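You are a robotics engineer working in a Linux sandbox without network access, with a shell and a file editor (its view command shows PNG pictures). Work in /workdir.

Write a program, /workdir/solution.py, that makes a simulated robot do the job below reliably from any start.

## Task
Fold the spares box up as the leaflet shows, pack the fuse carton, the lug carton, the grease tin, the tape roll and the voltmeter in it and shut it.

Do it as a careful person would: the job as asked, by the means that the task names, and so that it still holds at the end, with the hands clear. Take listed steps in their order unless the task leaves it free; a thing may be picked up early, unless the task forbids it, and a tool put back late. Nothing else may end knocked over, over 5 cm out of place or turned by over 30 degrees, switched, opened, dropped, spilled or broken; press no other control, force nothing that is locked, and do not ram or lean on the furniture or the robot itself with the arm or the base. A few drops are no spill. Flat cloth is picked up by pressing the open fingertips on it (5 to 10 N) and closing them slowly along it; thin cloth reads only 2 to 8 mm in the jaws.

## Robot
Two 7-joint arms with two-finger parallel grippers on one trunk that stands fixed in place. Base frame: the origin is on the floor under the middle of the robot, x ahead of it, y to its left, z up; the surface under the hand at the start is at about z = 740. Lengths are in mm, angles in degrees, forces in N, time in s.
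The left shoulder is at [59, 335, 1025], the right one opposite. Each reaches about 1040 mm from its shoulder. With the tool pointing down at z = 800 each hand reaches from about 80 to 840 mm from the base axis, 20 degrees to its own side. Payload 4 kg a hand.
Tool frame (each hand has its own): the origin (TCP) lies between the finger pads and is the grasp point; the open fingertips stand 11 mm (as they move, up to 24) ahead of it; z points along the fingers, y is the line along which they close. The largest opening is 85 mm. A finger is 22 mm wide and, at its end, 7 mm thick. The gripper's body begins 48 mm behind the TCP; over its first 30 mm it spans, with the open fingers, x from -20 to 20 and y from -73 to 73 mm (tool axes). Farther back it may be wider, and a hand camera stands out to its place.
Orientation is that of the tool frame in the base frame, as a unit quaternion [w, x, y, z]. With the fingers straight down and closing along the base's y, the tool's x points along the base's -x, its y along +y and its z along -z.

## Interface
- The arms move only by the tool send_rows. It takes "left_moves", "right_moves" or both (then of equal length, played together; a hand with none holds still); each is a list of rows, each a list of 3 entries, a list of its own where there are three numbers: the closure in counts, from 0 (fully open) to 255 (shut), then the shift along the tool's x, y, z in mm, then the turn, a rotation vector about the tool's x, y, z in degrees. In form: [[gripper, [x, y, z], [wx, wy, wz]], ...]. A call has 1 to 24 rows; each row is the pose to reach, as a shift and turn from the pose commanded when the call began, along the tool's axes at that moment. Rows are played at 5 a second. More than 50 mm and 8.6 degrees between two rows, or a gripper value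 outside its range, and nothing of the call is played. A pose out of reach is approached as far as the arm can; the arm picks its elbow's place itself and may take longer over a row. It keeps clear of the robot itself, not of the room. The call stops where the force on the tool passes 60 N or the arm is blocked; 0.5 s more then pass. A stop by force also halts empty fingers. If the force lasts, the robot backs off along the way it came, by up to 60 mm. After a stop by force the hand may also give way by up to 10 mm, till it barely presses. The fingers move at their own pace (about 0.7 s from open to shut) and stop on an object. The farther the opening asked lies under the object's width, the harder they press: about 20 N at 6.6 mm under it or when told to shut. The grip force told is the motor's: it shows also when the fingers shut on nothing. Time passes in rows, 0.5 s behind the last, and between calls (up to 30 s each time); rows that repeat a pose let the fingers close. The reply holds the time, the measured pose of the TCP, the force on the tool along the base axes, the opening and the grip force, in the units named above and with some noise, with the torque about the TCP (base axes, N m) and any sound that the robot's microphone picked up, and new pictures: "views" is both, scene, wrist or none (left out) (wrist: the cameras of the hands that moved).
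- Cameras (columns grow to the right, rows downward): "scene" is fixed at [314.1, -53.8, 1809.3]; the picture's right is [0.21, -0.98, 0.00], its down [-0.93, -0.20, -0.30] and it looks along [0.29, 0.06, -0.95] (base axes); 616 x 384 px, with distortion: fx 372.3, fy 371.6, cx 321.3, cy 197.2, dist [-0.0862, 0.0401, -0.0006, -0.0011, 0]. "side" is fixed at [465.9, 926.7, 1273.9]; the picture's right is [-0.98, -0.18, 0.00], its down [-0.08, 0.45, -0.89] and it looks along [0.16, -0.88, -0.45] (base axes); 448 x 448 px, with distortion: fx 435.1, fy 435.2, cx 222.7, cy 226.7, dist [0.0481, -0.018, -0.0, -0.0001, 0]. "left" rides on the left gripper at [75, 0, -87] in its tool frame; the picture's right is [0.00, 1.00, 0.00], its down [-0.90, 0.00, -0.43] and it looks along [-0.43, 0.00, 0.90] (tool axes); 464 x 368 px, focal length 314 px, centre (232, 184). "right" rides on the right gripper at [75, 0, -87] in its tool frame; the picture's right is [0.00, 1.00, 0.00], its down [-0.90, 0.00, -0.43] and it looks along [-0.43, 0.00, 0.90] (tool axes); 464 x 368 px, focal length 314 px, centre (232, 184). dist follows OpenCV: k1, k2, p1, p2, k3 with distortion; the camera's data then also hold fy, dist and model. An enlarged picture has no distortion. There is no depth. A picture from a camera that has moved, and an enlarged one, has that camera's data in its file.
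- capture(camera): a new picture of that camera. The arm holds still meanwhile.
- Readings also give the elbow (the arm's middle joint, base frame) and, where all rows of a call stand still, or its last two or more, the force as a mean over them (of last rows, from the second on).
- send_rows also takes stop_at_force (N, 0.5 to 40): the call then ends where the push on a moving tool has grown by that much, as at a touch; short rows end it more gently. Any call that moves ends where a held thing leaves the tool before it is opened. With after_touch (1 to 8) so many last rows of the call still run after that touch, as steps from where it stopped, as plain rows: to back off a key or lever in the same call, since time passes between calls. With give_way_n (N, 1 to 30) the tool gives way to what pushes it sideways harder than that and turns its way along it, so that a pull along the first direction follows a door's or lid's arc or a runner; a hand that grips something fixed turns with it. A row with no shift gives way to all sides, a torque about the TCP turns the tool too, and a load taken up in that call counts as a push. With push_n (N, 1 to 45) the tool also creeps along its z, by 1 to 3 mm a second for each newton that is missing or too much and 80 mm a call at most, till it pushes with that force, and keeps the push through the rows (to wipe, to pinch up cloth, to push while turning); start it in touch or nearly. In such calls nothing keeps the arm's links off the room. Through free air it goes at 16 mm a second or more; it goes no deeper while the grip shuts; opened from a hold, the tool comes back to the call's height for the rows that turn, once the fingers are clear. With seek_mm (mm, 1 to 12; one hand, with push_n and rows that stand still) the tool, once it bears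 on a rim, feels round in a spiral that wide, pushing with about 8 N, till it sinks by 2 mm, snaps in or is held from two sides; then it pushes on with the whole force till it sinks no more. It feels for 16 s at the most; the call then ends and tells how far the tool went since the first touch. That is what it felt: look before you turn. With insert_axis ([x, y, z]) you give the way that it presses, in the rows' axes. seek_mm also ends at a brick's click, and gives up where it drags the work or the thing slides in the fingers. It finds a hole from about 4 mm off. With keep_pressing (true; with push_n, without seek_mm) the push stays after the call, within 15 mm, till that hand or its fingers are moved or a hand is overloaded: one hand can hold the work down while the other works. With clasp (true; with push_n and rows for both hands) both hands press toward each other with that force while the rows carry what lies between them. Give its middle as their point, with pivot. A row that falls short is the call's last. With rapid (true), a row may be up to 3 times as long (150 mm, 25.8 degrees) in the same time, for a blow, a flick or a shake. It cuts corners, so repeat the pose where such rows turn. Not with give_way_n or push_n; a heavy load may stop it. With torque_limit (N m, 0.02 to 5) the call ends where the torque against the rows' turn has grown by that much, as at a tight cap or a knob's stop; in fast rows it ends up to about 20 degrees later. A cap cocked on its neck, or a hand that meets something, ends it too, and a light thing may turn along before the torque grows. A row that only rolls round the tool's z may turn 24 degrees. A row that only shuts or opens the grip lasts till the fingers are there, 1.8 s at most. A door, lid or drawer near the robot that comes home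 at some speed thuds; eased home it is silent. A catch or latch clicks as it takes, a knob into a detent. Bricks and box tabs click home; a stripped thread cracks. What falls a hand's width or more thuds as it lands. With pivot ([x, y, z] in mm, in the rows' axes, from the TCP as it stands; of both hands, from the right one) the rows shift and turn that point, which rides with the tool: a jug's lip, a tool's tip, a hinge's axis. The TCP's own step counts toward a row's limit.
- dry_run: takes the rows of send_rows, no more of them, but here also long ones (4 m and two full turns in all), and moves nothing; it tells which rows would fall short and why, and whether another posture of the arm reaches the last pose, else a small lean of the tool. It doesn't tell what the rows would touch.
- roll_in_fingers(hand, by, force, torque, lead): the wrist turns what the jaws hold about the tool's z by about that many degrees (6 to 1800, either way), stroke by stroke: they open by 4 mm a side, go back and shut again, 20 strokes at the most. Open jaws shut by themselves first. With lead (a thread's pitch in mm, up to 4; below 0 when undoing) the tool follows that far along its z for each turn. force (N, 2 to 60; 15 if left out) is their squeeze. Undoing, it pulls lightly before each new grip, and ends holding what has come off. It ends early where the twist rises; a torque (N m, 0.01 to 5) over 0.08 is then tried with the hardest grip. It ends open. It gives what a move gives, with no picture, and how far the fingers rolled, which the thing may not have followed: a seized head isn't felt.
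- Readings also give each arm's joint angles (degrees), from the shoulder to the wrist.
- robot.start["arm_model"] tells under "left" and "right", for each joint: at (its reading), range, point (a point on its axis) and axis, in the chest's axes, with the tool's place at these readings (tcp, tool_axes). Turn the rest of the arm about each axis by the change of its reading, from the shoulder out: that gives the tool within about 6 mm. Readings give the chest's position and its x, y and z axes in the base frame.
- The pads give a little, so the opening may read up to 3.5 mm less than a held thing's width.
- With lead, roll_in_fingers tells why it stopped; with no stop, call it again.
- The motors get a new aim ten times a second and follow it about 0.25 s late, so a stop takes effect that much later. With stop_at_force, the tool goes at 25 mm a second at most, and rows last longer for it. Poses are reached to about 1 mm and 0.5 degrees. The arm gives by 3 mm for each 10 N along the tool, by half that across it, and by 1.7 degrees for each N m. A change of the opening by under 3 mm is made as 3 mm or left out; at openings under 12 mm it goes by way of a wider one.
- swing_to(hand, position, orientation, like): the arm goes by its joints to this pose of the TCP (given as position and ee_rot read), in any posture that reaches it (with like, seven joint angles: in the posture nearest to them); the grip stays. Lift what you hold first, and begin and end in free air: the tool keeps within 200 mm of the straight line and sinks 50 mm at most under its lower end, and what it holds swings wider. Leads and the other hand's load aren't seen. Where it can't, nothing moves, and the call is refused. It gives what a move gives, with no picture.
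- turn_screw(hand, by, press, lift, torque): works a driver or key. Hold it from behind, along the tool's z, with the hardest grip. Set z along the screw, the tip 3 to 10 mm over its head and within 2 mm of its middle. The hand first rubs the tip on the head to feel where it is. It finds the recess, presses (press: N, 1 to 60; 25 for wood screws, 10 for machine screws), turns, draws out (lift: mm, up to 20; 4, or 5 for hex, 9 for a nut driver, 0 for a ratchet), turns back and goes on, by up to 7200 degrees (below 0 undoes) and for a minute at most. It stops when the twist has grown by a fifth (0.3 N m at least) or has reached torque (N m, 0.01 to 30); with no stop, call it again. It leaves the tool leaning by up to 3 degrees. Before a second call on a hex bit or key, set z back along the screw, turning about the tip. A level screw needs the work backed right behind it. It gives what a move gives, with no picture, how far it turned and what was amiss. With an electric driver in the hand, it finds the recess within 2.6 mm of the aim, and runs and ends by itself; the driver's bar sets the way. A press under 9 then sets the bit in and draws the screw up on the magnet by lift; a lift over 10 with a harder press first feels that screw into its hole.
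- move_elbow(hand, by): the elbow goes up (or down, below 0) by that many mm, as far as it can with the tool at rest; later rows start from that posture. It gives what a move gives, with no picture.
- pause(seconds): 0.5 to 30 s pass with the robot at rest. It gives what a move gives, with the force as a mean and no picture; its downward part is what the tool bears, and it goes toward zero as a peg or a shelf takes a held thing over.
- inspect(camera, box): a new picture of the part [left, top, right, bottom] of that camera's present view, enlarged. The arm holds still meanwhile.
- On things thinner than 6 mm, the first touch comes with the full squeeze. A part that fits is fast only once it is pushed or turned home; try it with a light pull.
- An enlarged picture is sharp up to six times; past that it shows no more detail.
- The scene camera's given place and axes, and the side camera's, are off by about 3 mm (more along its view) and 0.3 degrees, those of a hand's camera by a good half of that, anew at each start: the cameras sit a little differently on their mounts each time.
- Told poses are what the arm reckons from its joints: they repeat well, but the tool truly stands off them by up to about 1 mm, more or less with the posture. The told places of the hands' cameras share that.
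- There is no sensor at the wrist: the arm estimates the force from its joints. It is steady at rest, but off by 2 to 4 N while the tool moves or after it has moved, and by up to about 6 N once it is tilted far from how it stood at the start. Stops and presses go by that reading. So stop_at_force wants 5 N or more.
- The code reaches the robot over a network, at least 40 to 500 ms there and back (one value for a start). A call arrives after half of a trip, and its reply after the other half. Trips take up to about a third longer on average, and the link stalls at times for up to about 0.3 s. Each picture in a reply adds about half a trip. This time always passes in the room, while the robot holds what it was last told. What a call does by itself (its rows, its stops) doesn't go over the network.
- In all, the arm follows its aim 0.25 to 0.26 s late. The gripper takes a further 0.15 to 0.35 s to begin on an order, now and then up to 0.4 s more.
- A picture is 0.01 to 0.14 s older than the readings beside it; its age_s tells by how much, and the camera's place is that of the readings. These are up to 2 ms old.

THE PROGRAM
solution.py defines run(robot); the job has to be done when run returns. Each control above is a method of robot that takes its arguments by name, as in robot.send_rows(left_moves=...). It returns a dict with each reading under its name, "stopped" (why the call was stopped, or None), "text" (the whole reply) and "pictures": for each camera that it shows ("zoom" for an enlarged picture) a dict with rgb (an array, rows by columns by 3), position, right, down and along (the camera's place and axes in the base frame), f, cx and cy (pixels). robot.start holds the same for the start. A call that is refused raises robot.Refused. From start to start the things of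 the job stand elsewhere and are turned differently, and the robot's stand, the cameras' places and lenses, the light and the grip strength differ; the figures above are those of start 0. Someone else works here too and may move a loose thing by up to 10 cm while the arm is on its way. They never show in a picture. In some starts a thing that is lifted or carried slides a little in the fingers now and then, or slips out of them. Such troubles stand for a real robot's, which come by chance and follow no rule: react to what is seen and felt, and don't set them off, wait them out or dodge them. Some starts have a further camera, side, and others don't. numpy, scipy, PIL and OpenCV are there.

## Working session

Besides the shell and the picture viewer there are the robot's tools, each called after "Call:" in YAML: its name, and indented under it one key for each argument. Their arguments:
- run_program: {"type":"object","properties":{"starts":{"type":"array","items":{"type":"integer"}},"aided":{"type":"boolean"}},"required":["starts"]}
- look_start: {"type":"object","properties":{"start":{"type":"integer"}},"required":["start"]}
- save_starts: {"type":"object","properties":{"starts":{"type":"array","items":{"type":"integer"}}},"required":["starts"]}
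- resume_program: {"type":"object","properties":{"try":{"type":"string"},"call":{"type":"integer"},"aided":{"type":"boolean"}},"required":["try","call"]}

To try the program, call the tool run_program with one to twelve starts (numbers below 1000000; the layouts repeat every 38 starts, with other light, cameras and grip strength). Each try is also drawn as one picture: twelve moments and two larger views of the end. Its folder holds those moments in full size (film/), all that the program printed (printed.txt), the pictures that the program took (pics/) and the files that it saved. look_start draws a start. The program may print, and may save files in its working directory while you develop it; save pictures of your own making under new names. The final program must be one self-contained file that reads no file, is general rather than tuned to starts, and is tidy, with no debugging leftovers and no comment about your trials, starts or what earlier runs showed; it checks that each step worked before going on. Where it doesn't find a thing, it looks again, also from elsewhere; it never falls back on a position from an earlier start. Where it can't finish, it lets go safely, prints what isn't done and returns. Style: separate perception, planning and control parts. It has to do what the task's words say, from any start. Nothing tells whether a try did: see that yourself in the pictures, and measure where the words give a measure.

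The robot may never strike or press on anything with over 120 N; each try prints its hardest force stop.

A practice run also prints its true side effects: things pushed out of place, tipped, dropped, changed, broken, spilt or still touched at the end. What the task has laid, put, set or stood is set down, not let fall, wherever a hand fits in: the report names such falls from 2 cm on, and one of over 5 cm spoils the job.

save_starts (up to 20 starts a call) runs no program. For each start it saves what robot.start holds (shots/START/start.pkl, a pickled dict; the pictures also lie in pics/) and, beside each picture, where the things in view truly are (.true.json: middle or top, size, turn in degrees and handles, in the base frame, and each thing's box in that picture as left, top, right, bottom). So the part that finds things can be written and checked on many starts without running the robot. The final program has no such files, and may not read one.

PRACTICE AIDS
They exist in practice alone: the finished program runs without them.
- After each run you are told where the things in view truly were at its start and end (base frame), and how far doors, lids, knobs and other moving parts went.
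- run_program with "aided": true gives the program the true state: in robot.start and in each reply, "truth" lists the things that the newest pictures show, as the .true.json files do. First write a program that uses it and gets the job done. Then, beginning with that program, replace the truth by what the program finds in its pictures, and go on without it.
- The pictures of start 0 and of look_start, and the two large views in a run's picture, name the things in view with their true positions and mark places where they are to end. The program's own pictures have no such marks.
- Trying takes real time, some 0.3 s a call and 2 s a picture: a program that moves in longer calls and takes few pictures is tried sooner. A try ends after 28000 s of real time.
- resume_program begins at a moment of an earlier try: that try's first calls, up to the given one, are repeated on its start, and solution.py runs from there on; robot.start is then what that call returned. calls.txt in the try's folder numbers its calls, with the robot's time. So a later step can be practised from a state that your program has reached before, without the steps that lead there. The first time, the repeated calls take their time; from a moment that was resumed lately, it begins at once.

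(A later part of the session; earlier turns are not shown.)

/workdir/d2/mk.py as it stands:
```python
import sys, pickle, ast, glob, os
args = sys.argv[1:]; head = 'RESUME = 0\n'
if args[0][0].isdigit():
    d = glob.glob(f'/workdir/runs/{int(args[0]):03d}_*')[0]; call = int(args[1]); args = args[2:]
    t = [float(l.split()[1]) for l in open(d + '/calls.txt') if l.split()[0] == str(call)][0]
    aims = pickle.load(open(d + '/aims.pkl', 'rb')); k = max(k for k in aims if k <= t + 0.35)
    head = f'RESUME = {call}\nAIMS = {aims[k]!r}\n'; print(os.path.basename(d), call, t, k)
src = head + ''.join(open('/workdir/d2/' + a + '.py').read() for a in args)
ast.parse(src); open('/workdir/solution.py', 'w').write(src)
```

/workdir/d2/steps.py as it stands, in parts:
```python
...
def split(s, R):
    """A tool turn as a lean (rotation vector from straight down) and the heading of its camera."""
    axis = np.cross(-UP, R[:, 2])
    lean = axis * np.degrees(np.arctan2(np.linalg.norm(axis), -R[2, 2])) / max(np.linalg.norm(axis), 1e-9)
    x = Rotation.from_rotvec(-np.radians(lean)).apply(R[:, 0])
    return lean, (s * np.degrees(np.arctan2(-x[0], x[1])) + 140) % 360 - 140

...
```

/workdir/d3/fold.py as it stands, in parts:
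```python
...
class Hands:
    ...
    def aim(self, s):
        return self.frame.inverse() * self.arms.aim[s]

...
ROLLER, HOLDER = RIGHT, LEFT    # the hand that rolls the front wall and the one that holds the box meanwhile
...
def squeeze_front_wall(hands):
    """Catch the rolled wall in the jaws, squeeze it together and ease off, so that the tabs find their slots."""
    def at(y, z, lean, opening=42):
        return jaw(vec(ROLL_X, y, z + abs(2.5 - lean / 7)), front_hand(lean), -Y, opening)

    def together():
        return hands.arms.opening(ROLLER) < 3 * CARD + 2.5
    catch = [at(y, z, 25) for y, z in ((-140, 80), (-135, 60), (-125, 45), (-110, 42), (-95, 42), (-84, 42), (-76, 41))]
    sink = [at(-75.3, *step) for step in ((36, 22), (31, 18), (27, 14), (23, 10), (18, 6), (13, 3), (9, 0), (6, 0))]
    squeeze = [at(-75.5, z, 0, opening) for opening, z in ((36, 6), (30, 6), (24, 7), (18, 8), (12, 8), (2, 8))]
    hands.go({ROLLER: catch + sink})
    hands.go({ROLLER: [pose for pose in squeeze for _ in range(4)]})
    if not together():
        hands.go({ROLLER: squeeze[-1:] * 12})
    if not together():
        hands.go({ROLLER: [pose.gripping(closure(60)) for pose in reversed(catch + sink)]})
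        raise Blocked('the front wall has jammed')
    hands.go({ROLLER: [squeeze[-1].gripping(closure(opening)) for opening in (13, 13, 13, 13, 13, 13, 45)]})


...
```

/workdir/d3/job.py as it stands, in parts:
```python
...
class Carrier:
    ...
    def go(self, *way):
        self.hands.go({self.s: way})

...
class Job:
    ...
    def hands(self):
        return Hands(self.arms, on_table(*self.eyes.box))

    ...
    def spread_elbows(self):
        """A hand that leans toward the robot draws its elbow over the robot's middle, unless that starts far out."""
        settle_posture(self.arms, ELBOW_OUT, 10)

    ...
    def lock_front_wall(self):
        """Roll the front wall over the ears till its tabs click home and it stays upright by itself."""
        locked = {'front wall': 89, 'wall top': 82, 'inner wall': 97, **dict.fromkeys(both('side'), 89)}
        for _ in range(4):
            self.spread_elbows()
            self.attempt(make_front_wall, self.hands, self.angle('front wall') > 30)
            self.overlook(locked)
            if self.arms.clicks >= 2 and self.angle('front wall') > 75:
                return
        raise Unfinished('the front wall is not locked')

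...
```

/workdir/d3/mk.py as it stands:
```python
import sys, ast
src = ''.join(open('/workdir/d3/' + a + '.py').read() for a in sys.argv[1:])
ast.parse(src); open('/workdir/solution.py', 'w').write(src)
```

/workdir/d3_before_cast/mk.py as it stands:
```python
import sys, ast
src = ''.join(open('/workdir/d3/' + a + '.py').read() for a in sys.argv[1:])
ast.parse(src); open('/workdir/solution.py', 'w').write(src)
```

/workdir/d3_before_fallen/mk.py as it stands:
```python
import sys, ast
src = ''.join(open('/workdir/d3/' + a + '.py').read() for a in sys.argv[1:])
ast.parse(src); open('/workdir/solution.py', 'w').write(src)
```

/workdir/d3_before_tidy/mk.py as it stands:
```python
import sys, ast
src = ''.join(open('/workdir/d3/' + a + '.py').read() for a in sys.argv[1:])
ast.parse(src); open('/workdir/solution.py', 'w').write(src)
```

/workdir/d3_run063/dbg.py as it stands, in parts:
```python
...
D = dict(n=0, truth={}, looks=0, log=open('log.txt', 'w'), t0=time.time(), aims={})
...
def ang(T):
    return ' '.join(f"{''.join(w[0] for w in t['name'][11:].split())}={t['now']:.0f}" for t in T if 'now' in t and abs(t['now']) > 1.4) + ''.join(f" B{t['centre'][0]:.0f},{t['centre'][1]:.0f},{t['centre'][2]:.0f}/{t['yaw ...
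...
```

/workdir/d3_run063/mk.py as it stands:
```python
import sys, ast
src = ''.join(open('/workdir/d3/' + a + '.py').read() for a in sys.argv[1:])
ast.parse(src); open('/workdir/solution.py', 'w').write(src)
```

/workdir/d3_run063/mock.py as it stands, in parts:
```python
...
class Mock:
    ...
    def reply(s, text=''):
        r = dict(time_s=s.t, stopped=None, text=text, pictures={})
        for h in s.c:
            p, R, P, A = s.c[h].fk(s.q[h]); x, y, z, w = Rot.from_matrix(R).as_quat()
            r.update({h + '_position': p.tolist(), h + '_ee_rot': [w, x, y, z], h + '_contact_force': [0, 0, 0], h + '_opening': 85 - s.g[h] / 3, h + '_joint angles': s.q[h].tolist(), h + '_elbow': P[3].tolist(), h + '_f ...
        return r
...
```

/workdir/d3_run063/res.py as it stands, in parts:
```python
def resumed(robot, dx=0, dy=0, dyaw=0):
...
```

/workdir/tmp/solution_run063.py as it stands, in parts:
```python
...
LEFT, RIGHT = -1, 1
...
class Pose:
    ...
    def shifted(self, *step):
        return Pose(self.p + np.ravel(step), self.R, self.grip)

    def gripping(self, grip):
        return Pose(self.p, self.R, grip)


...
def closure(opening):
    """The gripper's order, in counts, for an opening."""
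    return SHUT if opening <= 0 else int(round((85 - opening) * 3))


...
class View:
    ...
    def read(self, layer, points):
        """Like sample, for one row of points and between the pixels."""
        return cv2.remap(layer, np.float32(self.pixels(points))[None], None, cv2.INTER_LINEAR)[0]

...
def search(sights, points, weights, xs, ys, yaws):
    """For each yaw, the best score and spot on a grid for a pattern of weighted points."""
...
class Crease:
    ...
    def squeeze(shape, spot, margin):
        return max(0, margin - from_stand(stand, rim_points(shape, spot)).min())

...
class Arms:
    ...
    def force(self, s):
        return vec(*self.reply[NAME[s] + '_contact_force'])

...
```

```bash
cd /workdir; cat > tmp/fw.py <<'E'
import glob, re
for f in sorted(glob.glob('/workdir/runs/0[4-9]*_start*/log.txt')):
    L = open(f).read().split('\n')
    for i, l in enumerate(L):
        if l.startswith('> press_tabs'):
            rows = [x for x in L[max(0, i - 2):i + 2] if x.startswith('#')]
            if len(rows) < 3: continue
            def g(l):
                m = re.search(r'R\(([-\d,]+)\) F\(([-\d,]+)\)( op\d+)?', l); a = dict(re.findall(r' (iw|wt|fw)=(-?\d+)', l))
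                return f"{m.group(1)} F{m.group(2)}{m.group(3) or ''} {a.get('fw')}/{a.get('wt')}/{a.get('iw')}"
            st = 'S' if 'left the tool' in L[i - 3] else ' '
            print(f.split('/')[3], st, g(rows[0]), '|', g(rows[1]), '|', rows[2].count('click'))
E
python tmp/fw.py
```

```text
048_start63   -64,-72,11 F0,0,1 op20 90/76/103 | -66,-73,11 F1,-1,-0 op45 90/76/103 | 2
049_start64   -60,-72,14 F-2,13,0 op10 90/70/110 | -61,-72,14 F-0,1,1 op46 90/72/107 | 0
049_start64   -60,-71,15 F-1,12,0 op10 90/77/104 | -60,-71,15 F-0,-1,2 op46 90/77/102 | 0
049_start64   -59,-71,14 F-0,12,1 op10 90/78/103 | -61,-71,14 F1,1,2 op46 90/78/101 | 0
049_start64   -59,-71,14 F-1,9,0 op10 90/78/102 | -59,-71,14 F1,-1,0 op46 90/78/101 | 0
050_start63 S -63,-71,11 F0,4,2 op9 90/70/110 | -64,-72,11 F1,0,1 op45 90/72/106 | 2
051_start52   -59,-71,9 F1,7,-1 op10 90/78/102 | -59,-71,9 F1,1,0 op45 90/79/100 | 2
052_start101 S -63,-71,11 F2,3,1 op9 90/71/109 | -63,-72,11 F1,2,-1 op45 90/73/106 | 2
052_start102 S -62,-71,12 F-1,2,3 op9 90/71/109 | -62,-72,10 F1,1,-0 op46 90/76/103 | 2
052_start42 S -63,-71,11 F-2,1,0 op9 90/71/109 | -63,-71,11 F-2,-1,-1 op45 90/74/105 | 2
052_start67 S -64,-71,12 F2,0,5 op9 90/71/110 | -64,-71,12 F0,-0,2 op45 90/72/107 | 2
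052_start68 S -63,-71,13 F-0,2,4 op9 90/71/109 | -62,-72,11 F-1,1,0 op46 90/75/104 | 2
052_start69   -63,-71,11 F1,-1,2 op10 90/71/109 | -63,-71,11 F0,-0,-0 op46 90/73/106 | 2
052_start70 S -63,-72,11 F0,3,2 op9 90/70/110 | -63,-73,11 F0,-0,1 op46 90/73/105 | 2
052_start72 S -64,-71,12 F-2,3,3 op9 90/71/109 | -64,-71,12 F-1,1,0 op45 90/77/102 | 2
052_start73   -64,-72,12 F-2,4,-0 op9 90/71/109 | -64,-74,11 F-1,1,-1 op46 90/75/104 | 2
052_start74 S -64,-70,11 F-0,3,-1 op9 90/71/109 | -64,-71,10 F2,2,1 op46 90/74/105 | 2
052_start75 S -62,-70,10 F1,4,1 op9 90/77/103 | -63,-70,10 F0,-1,2 op45 90/78/101 | 2
052_start90 S -63,-71,12 F3,5,2 op9 90/71/109 | -63,-71,12 F2,1,-1 op45 90/78/101 | 2
054_start76   -62,-71,11 F1,6,1 op9 90/71/109 | -62,-72,12 F0,2,1 op45 90/72/106 | 2
054_start77   -64,-70,11 F1,4,-0 op9 90/71/109 | -64,-71,11 F1,0,-1 op45 90/76/103 | 2
054_start78 S -63,-71,10 F2,3,3 op9 90/71/110 | -64,-72,11 F-1,-1,2 op45 90/76/103 | 2
054_start79   -63,-72,12 F-1,3,2 op9 90/72/109 | -63,-72,11 F1,1,-0 op46 90/74/105 | 2
054_start81   -63,-72,12 F1,3,0 op9 90/71/109 | -63,-74,11 F1,-1,-0 op46 90/75/104 | 2
054_start83   -65,-71,13 F-1,3,2 op9 90/70/110 | -64,-72,11 F1,0,0 op45 90/75/104 | 2
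054_start84 S -62,-72,12 F0,4,6 op9 90/70/110 | -63,-71,12 F-0,-0,2 op45 90/75/104 | 2
054_start85   -64,-71,12 F3,2,1 op9 90/71/109 | -64,-72,12 F2,0,-0 op45 90/73/106 | 2
061_start79 S -63,-71,11 F-1,2,3 op9 90/70/110 | -63,-72,11 F-0,-0,-0 op45 90/73/106 | 2
062_start82   -63,-71,10 F2,3,1 op9 90/71/109 | -63,-72,11 F1,1,1 op46 90/76/103 | 2
062_start86   -64,-70,13 F3,3,2 op9 90/71/109 | -63,-72,11 F3,1,-1 op45 90/75/104 | 2
062_start87 S -63,-71,10 F0,2,1 op9 90/74/107 | -64,-71,11 F0,-1,0 op45 90/74/105 | 2
062_start88 S -64,-71,12 F1,1,2 op9 90/70/110 | -64,-72,11 F0,0,-0 op45 90/74/105 | 2
062_start89   -64,-71,11 F-1,4,-4 op9 90/71/109 | -64,-73,11 F-1,-0,-3 op45 90/76/103 | 2
062_start91 S -62,-70,11 F-1,2,1 op9 90/71/110 | -62,-73,11 F-1,-2,3 op45 90/74/104 | 2
062_start92   -63,-70,11 F2,2,-1 op10 90/71/109 | -64,-72,11 F1,-0,-0 op45 90/75/104 | 2
062_start93   -62,-70,11 F5,4,-0 op9 90/72/108 | -63,-71,11 F6,-1,2 op46 90/77/102 | 2
062_start95   -61,-71,11 F3,4,1 op9 90/71/110 | -62,-72,11 F2,3,2 op45 90/73/106 | 2
062_start96 S -64,-70,13 F2,7,1 op10 90/71/109 | -64,-72,12 F-0,3,-1 op45 90/79/100 | 2
062_start97 S -61,-71,11 F-0,3,-0 op9 90/71/109 | -61,-72,11 F-1,-0,-0 op45 90/74/105 | 2
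064_start119   -63,-71,10 F0,2,-2 op10 90/71/109 | -64,-72,11 F-1,1,-1 op46 90/77/102 | 2
064_start136 S -63,-71,12 F3,2,2 op9 90/71/109 | -63,-73,11 F1,0,0 op45 90/73/106 | 2
064_start137 S -64,-71,11 F-0,2,2 op9 90/71/109 | -65,-71,11 F-1,1,-1 op45 90/72/107 | 2
064_start147   -63,-71,10 F-0,3,-4 op9 90/71/110 | -63,-71,11 F0,1,-0 op45 90/72/106 | 2
065_start136 S -65,-72,12 F1,4,1 op9 90/71/109 | -64,-73,11 F1,-1,1 op45 90/72/106 | 2
065_start137 S -64,-69,11 F-0,4,3 op10 90/70/109 | -64,-70,11 F-2,2,1 op45 88/69/86 | 0
065_start137 S -63,-71,10 F-1,3,0 op9 90/70/110 | -64,-72,11 F-1,1,2 op45 88/68/87 | 0
065_start137 S -63,-71,11 F1,4,0 op9 90/70/110 | -64,-71,11 F0,2,0 op46 90/70/108 | 2
065_start147   -62,-71,11 F1,2,-1 op9 90/72/109 | -62,-72,11 F-0,-0,-2 op46 90/73/106 | 2
065_start60   -63,-71,11 F-0,5,0 op9 90/70/110 | -63,-71,12 F-0,1,-0 op46 90/74/105 | 2
065_start83   -64,-70,11 F1,3,2 op9 90/71/109 | -64,-72,11 F1,0,-0 op45 90/74/105 | 2
065_start89 S -63,-71,12 F0,3,2 op9 90/71/109 | -63,-71,12 F-0,-0,-2 op45 90/74/104 | 2
```

```bash
cd /workdir; cat > d3/r2.py <<'E'

def run(robot):
    job = resumed(robot); arms = job.arms; hands = job.hands
    here = hands.aim(RIGHT).gripping(closure(2)); arms.aim[RIGHT] = arms.aim[RIGHT].gripping(closure(2))
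    for z in (-2, -4, -6):
        hands.go({RIGHT: [here.shifted(0, 0, z)]}); print(D['n'], z, arms.force(RIGHT), ang(arms.reply['truth']))
    low = here.shifted(0, 0, -6)
    hands.go({RIGHT: [low.gripping(closure(13))] * 6}); print(13, arms.force(RIGHT), ang(arms.reply['truth']))
    hands.go({RIGHT: [low.gripping(closure(45))] * 4}); print(45, arms.force(RIGHT), ang(arms.reply['truth']))
E
python d3/mk.py geom model see poses plan ctrl fold job dbg dbg2 res r2
```

```text
(no output)
```

Call:
resume_program:
  try: "065_start137"
  call: 138
  aided: true

```text
start 137: the program ran to its end; ended at 275 s after 8 calls; force stops 0; side effects: spares left side is still touched; picture: runs/066_start137/film.png
truly, at the start (base frame, mm): spares box middle [633.0, -25.0, 741.0], turned 105.0 degrees; fuse carton middle [573.0, 242.0, 749.0], turned 114.0 degrees; spares box inside top [632.0, -26.0, 743.0], turned 105.0 degrees; lug carton middle [399.0, 223.0, 750.0], turned 36.0 degrees; grease tin middle [694.0, 214.0, 749.0], turned -19.0 degrees; tape roll middle [384.0, -280.0, 749.0], turned 174.0 degrees; voltmeter middle [515.0, -303.0, 750.0], turned -104.0 degrees; spares box left lid wing middle [479.0, -185.0, 741.0], turned to 0.0 degrees (shut 90.0, open 0.0); spares box left back ear middle [573.0, -170.0, 741.0], turned to 0.0 degrees (shut 90.0, open 0.0); spares box lid middle [452.0, -74.0, 741.0], turned to 0.0 degrees (shut 90.0, open 0.0); spares box back wall middle [540.0, -50.0, 741.0], turned to -0.0 degrees (shut 90.0, open 0.0); spares box left side middle [666.0, -145.0, 741.0], turned to 0.0 degrees (shut 90.0, open 0.0); spares box lid flap middle [367.0, -97.0, 741.0], turned to 0.0 degrees (shut 90.0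, open 0.0); spares box right back ear middle [508.0, 69.0, 741.0], turned to 0.0 degrees (shut 90.0, open 0.0); spares box right side middle [601.0, 95.0, 741.0], turned to 0.0 degrees (shut 90.0, open 0.0); spares box right lid wing middle [419.0, 35.0, 741.0], turned to 0.0 degrees (shut 90.0, open 0.0)
truly, at the end (base frame, mm): spares box middle [497.0, -99.0, 741.0], turned -90.0 degrees; fuse carton middle [573.0, 242.0, 749.0], turned 114.0 degrees; spares box inside top [499.0, -99.0, 743.0], turned -90.0 degrees; lug carton middle [399.0, 223.0, 750.0], turned 36.0 degrees; grease tin middle [694.0, 214.0, 749.0], turned -19.0 degrees; tape roll middle [384.0, -319.0, 749.0], turned 173.0 degrees; voltmeter middle [505.0, -379.0, 750.0], turned -104.0 degrees; spares box left front ear middle [427.0, -25.0, 764.0], turned to 89.6 degrees (shut 90.0, open 0.0); spares box left back ear middle [570.0, -23.0, 764.0], turned to 87.6 degrees (shut 90.0, open 0.0); spares box left side middle [498.0, 3.0, 764.0], turned to 89.9 degrees (shut 90.0, open 0.0); spares box inner wall middle [430.0, -98.0, 766.0], turned to 103.9 degrees (shut 90.0, open 0.0); spares box front wall middle [423.0, -98.0, 764.0], turned to 89.6 degrees (shut 90.0, open 0.0); spares box wall top middle [426.0, -98.0, 787.0], turned to 74.9 degrees (shut 90.0, open 0.0); spares box back wall middle [594.0, -100.0, 741.0], turned to 0.2 degrees (shut 90.0, open 0.0); spares box right front ear middle [426.0, -172.0, 765.0], turned to 89.6 degrees (shut 90.0, open 0.0); spares box left lid wing middle [689.0, 14.0, 742.0], turned to 1.3 degrees (shut 90.0, open 0.0)
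truly, parts that move: spares box left lid wing turns from 90 (shut) to 0 (open) degrees: 0 at the start, 0 to 1.4 on the way, 1.3 at the end; spares box left back ear turns from 90 (shut) to 0 (open) degrees: 0 at the start, -27.9 to 151.8 on the way, 87.6 at the end; spares box lid turns from 90 (shut) to 0 (open) degrees: 0 at the start, -0.1 to 0.2 on the way, 0 at the end; spares box back wall turns from 90 (shut) to 0 (open) degrees: -0 at the start, -0.3 to 6 on the way, 0.2 at the end; spares box left side turns from 90 (shut) to 0 (open) degrees: 0 at the start, -0.2 to 146.6 on the way, 89.9 at the end; spares box lid flap turns from 90 (shut) to 0 (open) degrees: 0 at the start, 0 to 0 on the way, -0 at the end; spares box right back ear turns from 90 (shut) to 0 (open) degrees: 0 at the start, -32.6 to 149.8 on the way, 85.7 at the end; spares box right side turns from 90 (shut) to 0 (open) degrees: 0 at the start, -0.2 to 147.9 on the way, 78 at the end
4 -2 [ 2.3 -0.6  7.6] lfe=90 lbe=88 ls=90 iw=110 fw=90 wt=71 rfe=90 B497,-99,741/-90/0
5 -4 [ 1.4 -1.8 11.9] lfe=90 lbe=88 ls=90 iw=109 fw=90 wt=71 rfe=90 B497,-99,741/-90/0
6 -6 [ 0.3 -2.9 15.3] lfe=90 lbe=88 ls=90 iw=106 fw=90 wt=74 rfe=90 B497,-99,741/-90/0
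13 [ 2.9  1.2 -0.3] lfe=90 lbe=88 ls=90 iw=104 fw=90 wt=75 rfe=90 B497,-99,741/-90/0
45 [ 2.8  1.3 -0.3] lfe=90 lbe=88 ls=90 iw=104 fw=90 wt=75 rfe=90 B497,-99,741/-90/0
```

```bash
cd /workdir; sed -i 's/for z in (-2, -4, -6):/for z in (-4, -6, -8, -10):/; s/here.shifted(0, 0, -6)/here.shifted(0, 0, -4)/; s/print(D\[.n.\], z, /print(z, (hands.frame.inverse() * arms.measured(RIGHT)).at(TIP), /' d3/r2.py; cat d3/r2.py; python d3/mk.py geom model see poses plan ctrl fold job dbg dbg2 res r2
```

```text
def run(robot):
    job = resumed(robot); arms = job.arms; hands = job.hands
    here = hands.aim(RIGHT).gripping(closure(2)); arms.aim[RIGHT] = arms.aim[RIGHT].gripping(closure(2))
    for z in (-4, -6, -8, -10):
        hands.go({RIGHT: [here.shifted(0, 0, z)]}); print(z, (hands.frame.inverse() * arms.measured(RIGHT)).at(TIP), arms.force(RIGHT), ang(arms.reply['truth']))
    low = here.shifted(0, 0, -4)
    hands.go({RIGHT: [low.gripping(closure(13))] * 6}); print(13, arms.force(RIGHT), ang(arms.reply['truth']))
    hands.go({RIGHT: [low.gripping(closure(45))] * 4}); print(45, arms.force(RIGHT), ang(arms.reply['truth']))
```

Call:
resume_program:
  try: "065_start137"
  call: 152
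  aided: true

```text
start 137: the program ran to its end; ended at 308 s after 9 calls; force stops 0; side effects: spares left side is still touched; picture: runs/067_start137/film.png
truly, at the start (base frame, mm): spares box middle [633.0, -25.0, 741.0], turned 105.0 degrees; fuse carton middle [573.0, 242.0, 749.0], turned 114.0 degrees; spares box inside top [632.0, -26.0, 743.0], turned 105.0 degrees; lug carton middle [399.0, 223.0, 750.0], turned 36.0 degrees; grease tin middle [694.0, 214.0, 749.0], turned -19.0 degrees; tape roll middle [384.0, -280.0, 749.0], turned 174.0 degrees; voltmeter middle [515.0, -303.0, 750.0], turned -104.0 degrees; spares box left lid wing middle [479.0, -185.0, 741.0], turned to 0.0 degrees (shut 90.0, open 0.0); spares box left back ear middle [573.0, -170.0, 741.0], turned to 0.0 degrees (shut 90.0, open 0.0); spares box lid middle [452.0, -74.0, 741.0], turned to 0.0 degrees (shut 90.0, open 0.0); spares box back wall middle [540.0, -50.0, 741.0], turned to -0.0 degrees (shut 90.0, open 0.0); spares box left side middle [666.0, -145.0, 741.0], turned to 0.0 degrees (shut 90.0, open 0.0); spares box lid flap middle [367.0, -97.0, 741.0], turned to 0.0 degrees (shut 90.0, open 0.0); spares box right back ear middle [508.0, 69.0, 741.0], turned to 0.0 degrees (shut 90.0, open 0.0); spares box right side middle [601.0, 95.0, 741.0], turned to 0.0 degrees (shut 90.0, open 0.0); spares box right lid wing middle [419.0, 35.0, 741.0], turned to 0.0 degrees (shut 90.0, open 0.0)
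truly, at the end (base frame, mm): spares box middle [498.0, -100.0, 741.0], turned -91.0 degrees; spares box inside top [500.0, -100.0, 743.0], turned -91.0 degrees; lug carton middle [399.0, 223.0, 750.0], turned 36.0 degrees; grease tin middle [694.0, 214.0, 749.0], turned -19.0 degrees; tape roll middle [384.0, -319.0, 749.0], turned 173.0 degrees; voltmeter middle [505.0, -379.0, 750.0], turned -104.0 degrees; spares box left front ear middle [428.0, -26.0, 764.0], turned to 89.6 degrees (shut 90.0, open 0.0); spares box left side middle [499.0, 2.0, 764.0], turned to 89.5 degrees (shut 90.0, open 0.0); spares box left back ear middle [571.0, -25.0, 764.0], turned to 87.6 degrees (shut 90.0, open 0.0); spares box front wall middle [424.0, -99.0, 764.0], turned to 89.6 degrees (shut 90.0, open 0.0); spares box inner wall middle [431.0, -99.0, 766.0], turned to 104.8 degrees (shut 90.0, open 0.0); spares box wall top middle [427.0, -99.0, 788.0], turned to 73.9 degrees (shut 90.0, open 0.0); spares box back wall middle [595.0, -101.0, 741.0], turned to 0.2 degrees (shut 90.0, open 0.0); spares box right front ear middle [426.0, -172.0, 765.0], turned to 89.6 degrees (shut 90.0, open 0.0); spares box left lid wing middle [691.0, 11.0, 742.0], turned to 1.2 degrees (shut 90.0, open 0.0); spares box right side middle [496.0, -202.0, 764.0], turned to 88.5 degrees (shut 90.0, open 0.0)
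truly, parts that move: spares box left lid wing turns from 90 (shut) to 0 (open) degrees: 0 at the start, 0 to 1.3 on the way, 1.2 at the end; spares box left back ear turns from 90 (shut) to 0 (open) degrees: 0 at the start, 0 to 87.6 on the way, 87.6 at the end; spares box lid turns from 90 (shut) to 0 (open) degrees: 0 at the start, -0.1 to 0 on the way, -0 at the end; spares box back wall turns from 90 (shut) to 0 (open) degrees: -0 at the start, -0 to 0.2 on the way, 0.2 at the end; spares box left side turns from 90 (shut) to 0 (open) degrees: 0 at the start, 0 to 90.1 on the way, 89.5 at the end; spares box lid flap turns from 90 (shut) to 0 (open) degrees: 0 at the start, 0 to 0 on the way, 0 at the end; spares box right back ear turns from 90 (shut) to 0 (open) degrees: 0 at the start, 0 to 85.6 on the way, 85.6 at the end; spares box right side turns from 90 (shut) to 0 (open) degrees: 0 at the start, 0 to 88.5 on the way, 88.5 at the end
-4 [-63.4 -71.4  10.6] [ 2.6 -1.3  7.4] lfe=90 ls=90 lbe=88 iw=110 fw=90 wt=70 rfe=90 rs=88 B498,-100,741/-91/0
-6 [-63.4 -71.4  10.5] [ 1.8 -2.2 11.8] lfe=90 ls=90 lbe=88 iw=110 fw=90 wt=70 rfe=90 rs=88 B498,-100,741/-91/0
-8 [-63.5 -71.3  10. ] [ 0.8 -3.1 15.3] lfe=90 ls=90 lbe=88 iw=108 fw=90 wt=73 rfe=90 rs=88 B498,-100,741/-91/0
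-10 [-64.  -71.2   8.8] [ 0.8 -3.2 16.3] lfe=90 ls=90 lbe=88 iw=106 fw=90 wt=74 rfe=90 rs=88 B498,-100,741/-91/0
13 [2.6 0.  3. ] lfe=90 ls=90 lbe=88 iw=105 fw=90 wt=74 rfe=90 rs=88 B498,-100,741/-91/0
45 [ 0.7  0.6 -0.9] lfe=90 ls=90 lbe=88 fw=90 iw=105 wt=74 rfe=90 rs=88 B498,-100,741/-91/0
```

```bash
cd /workdir; python - <<'E'
def sub(f, a, b):
    t = open(f).read(); assert t.count(a) == 1, (f, a, t.count(a)); open(f, 'w').write(t.replace(a, b))
sub('d3/fold.py', '''"""Catch the rolled wall in the jaws, squeeze it together and ease off, so that the tabs find their slots."""''',
 '''"""Catch the rolled wall in the jaws, squeeze it together and wipe down it, so that the tabs enter their slots."""''')
sub('d3/fold.py', '''    hands.go({ROLLER: [squeeze[-1].gripping(closure(opening)) for opening in (13, 13, 13, 13, 13, 13, 45)]})
''', '''    wipe = [squeeze[-1].shifted(0, 0, -depth) for depth in (4, 6, 8, 10, 10, 10, 10, 4)]
    hands.go({ROLLER: wipe + [wipe[-1].gripping(closure(opening)) for opening in (13, 13, 13, 13, 13, 13, 45)]})
''')
sub('d3/job.py', '''        for _ in range(4):
            self.spread_elbows()''', '''        for _ in range(5):
            self.spread_elbows()''')
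E
awk 'length>120{print FILENAME": "FNR}' d3/{geom,model,see,poses,plan,ctrl,fold,job}.py
python d3/mk.py geom model see poses plan ctrl fold job dbg dbg2
```

```text
(no output)
```

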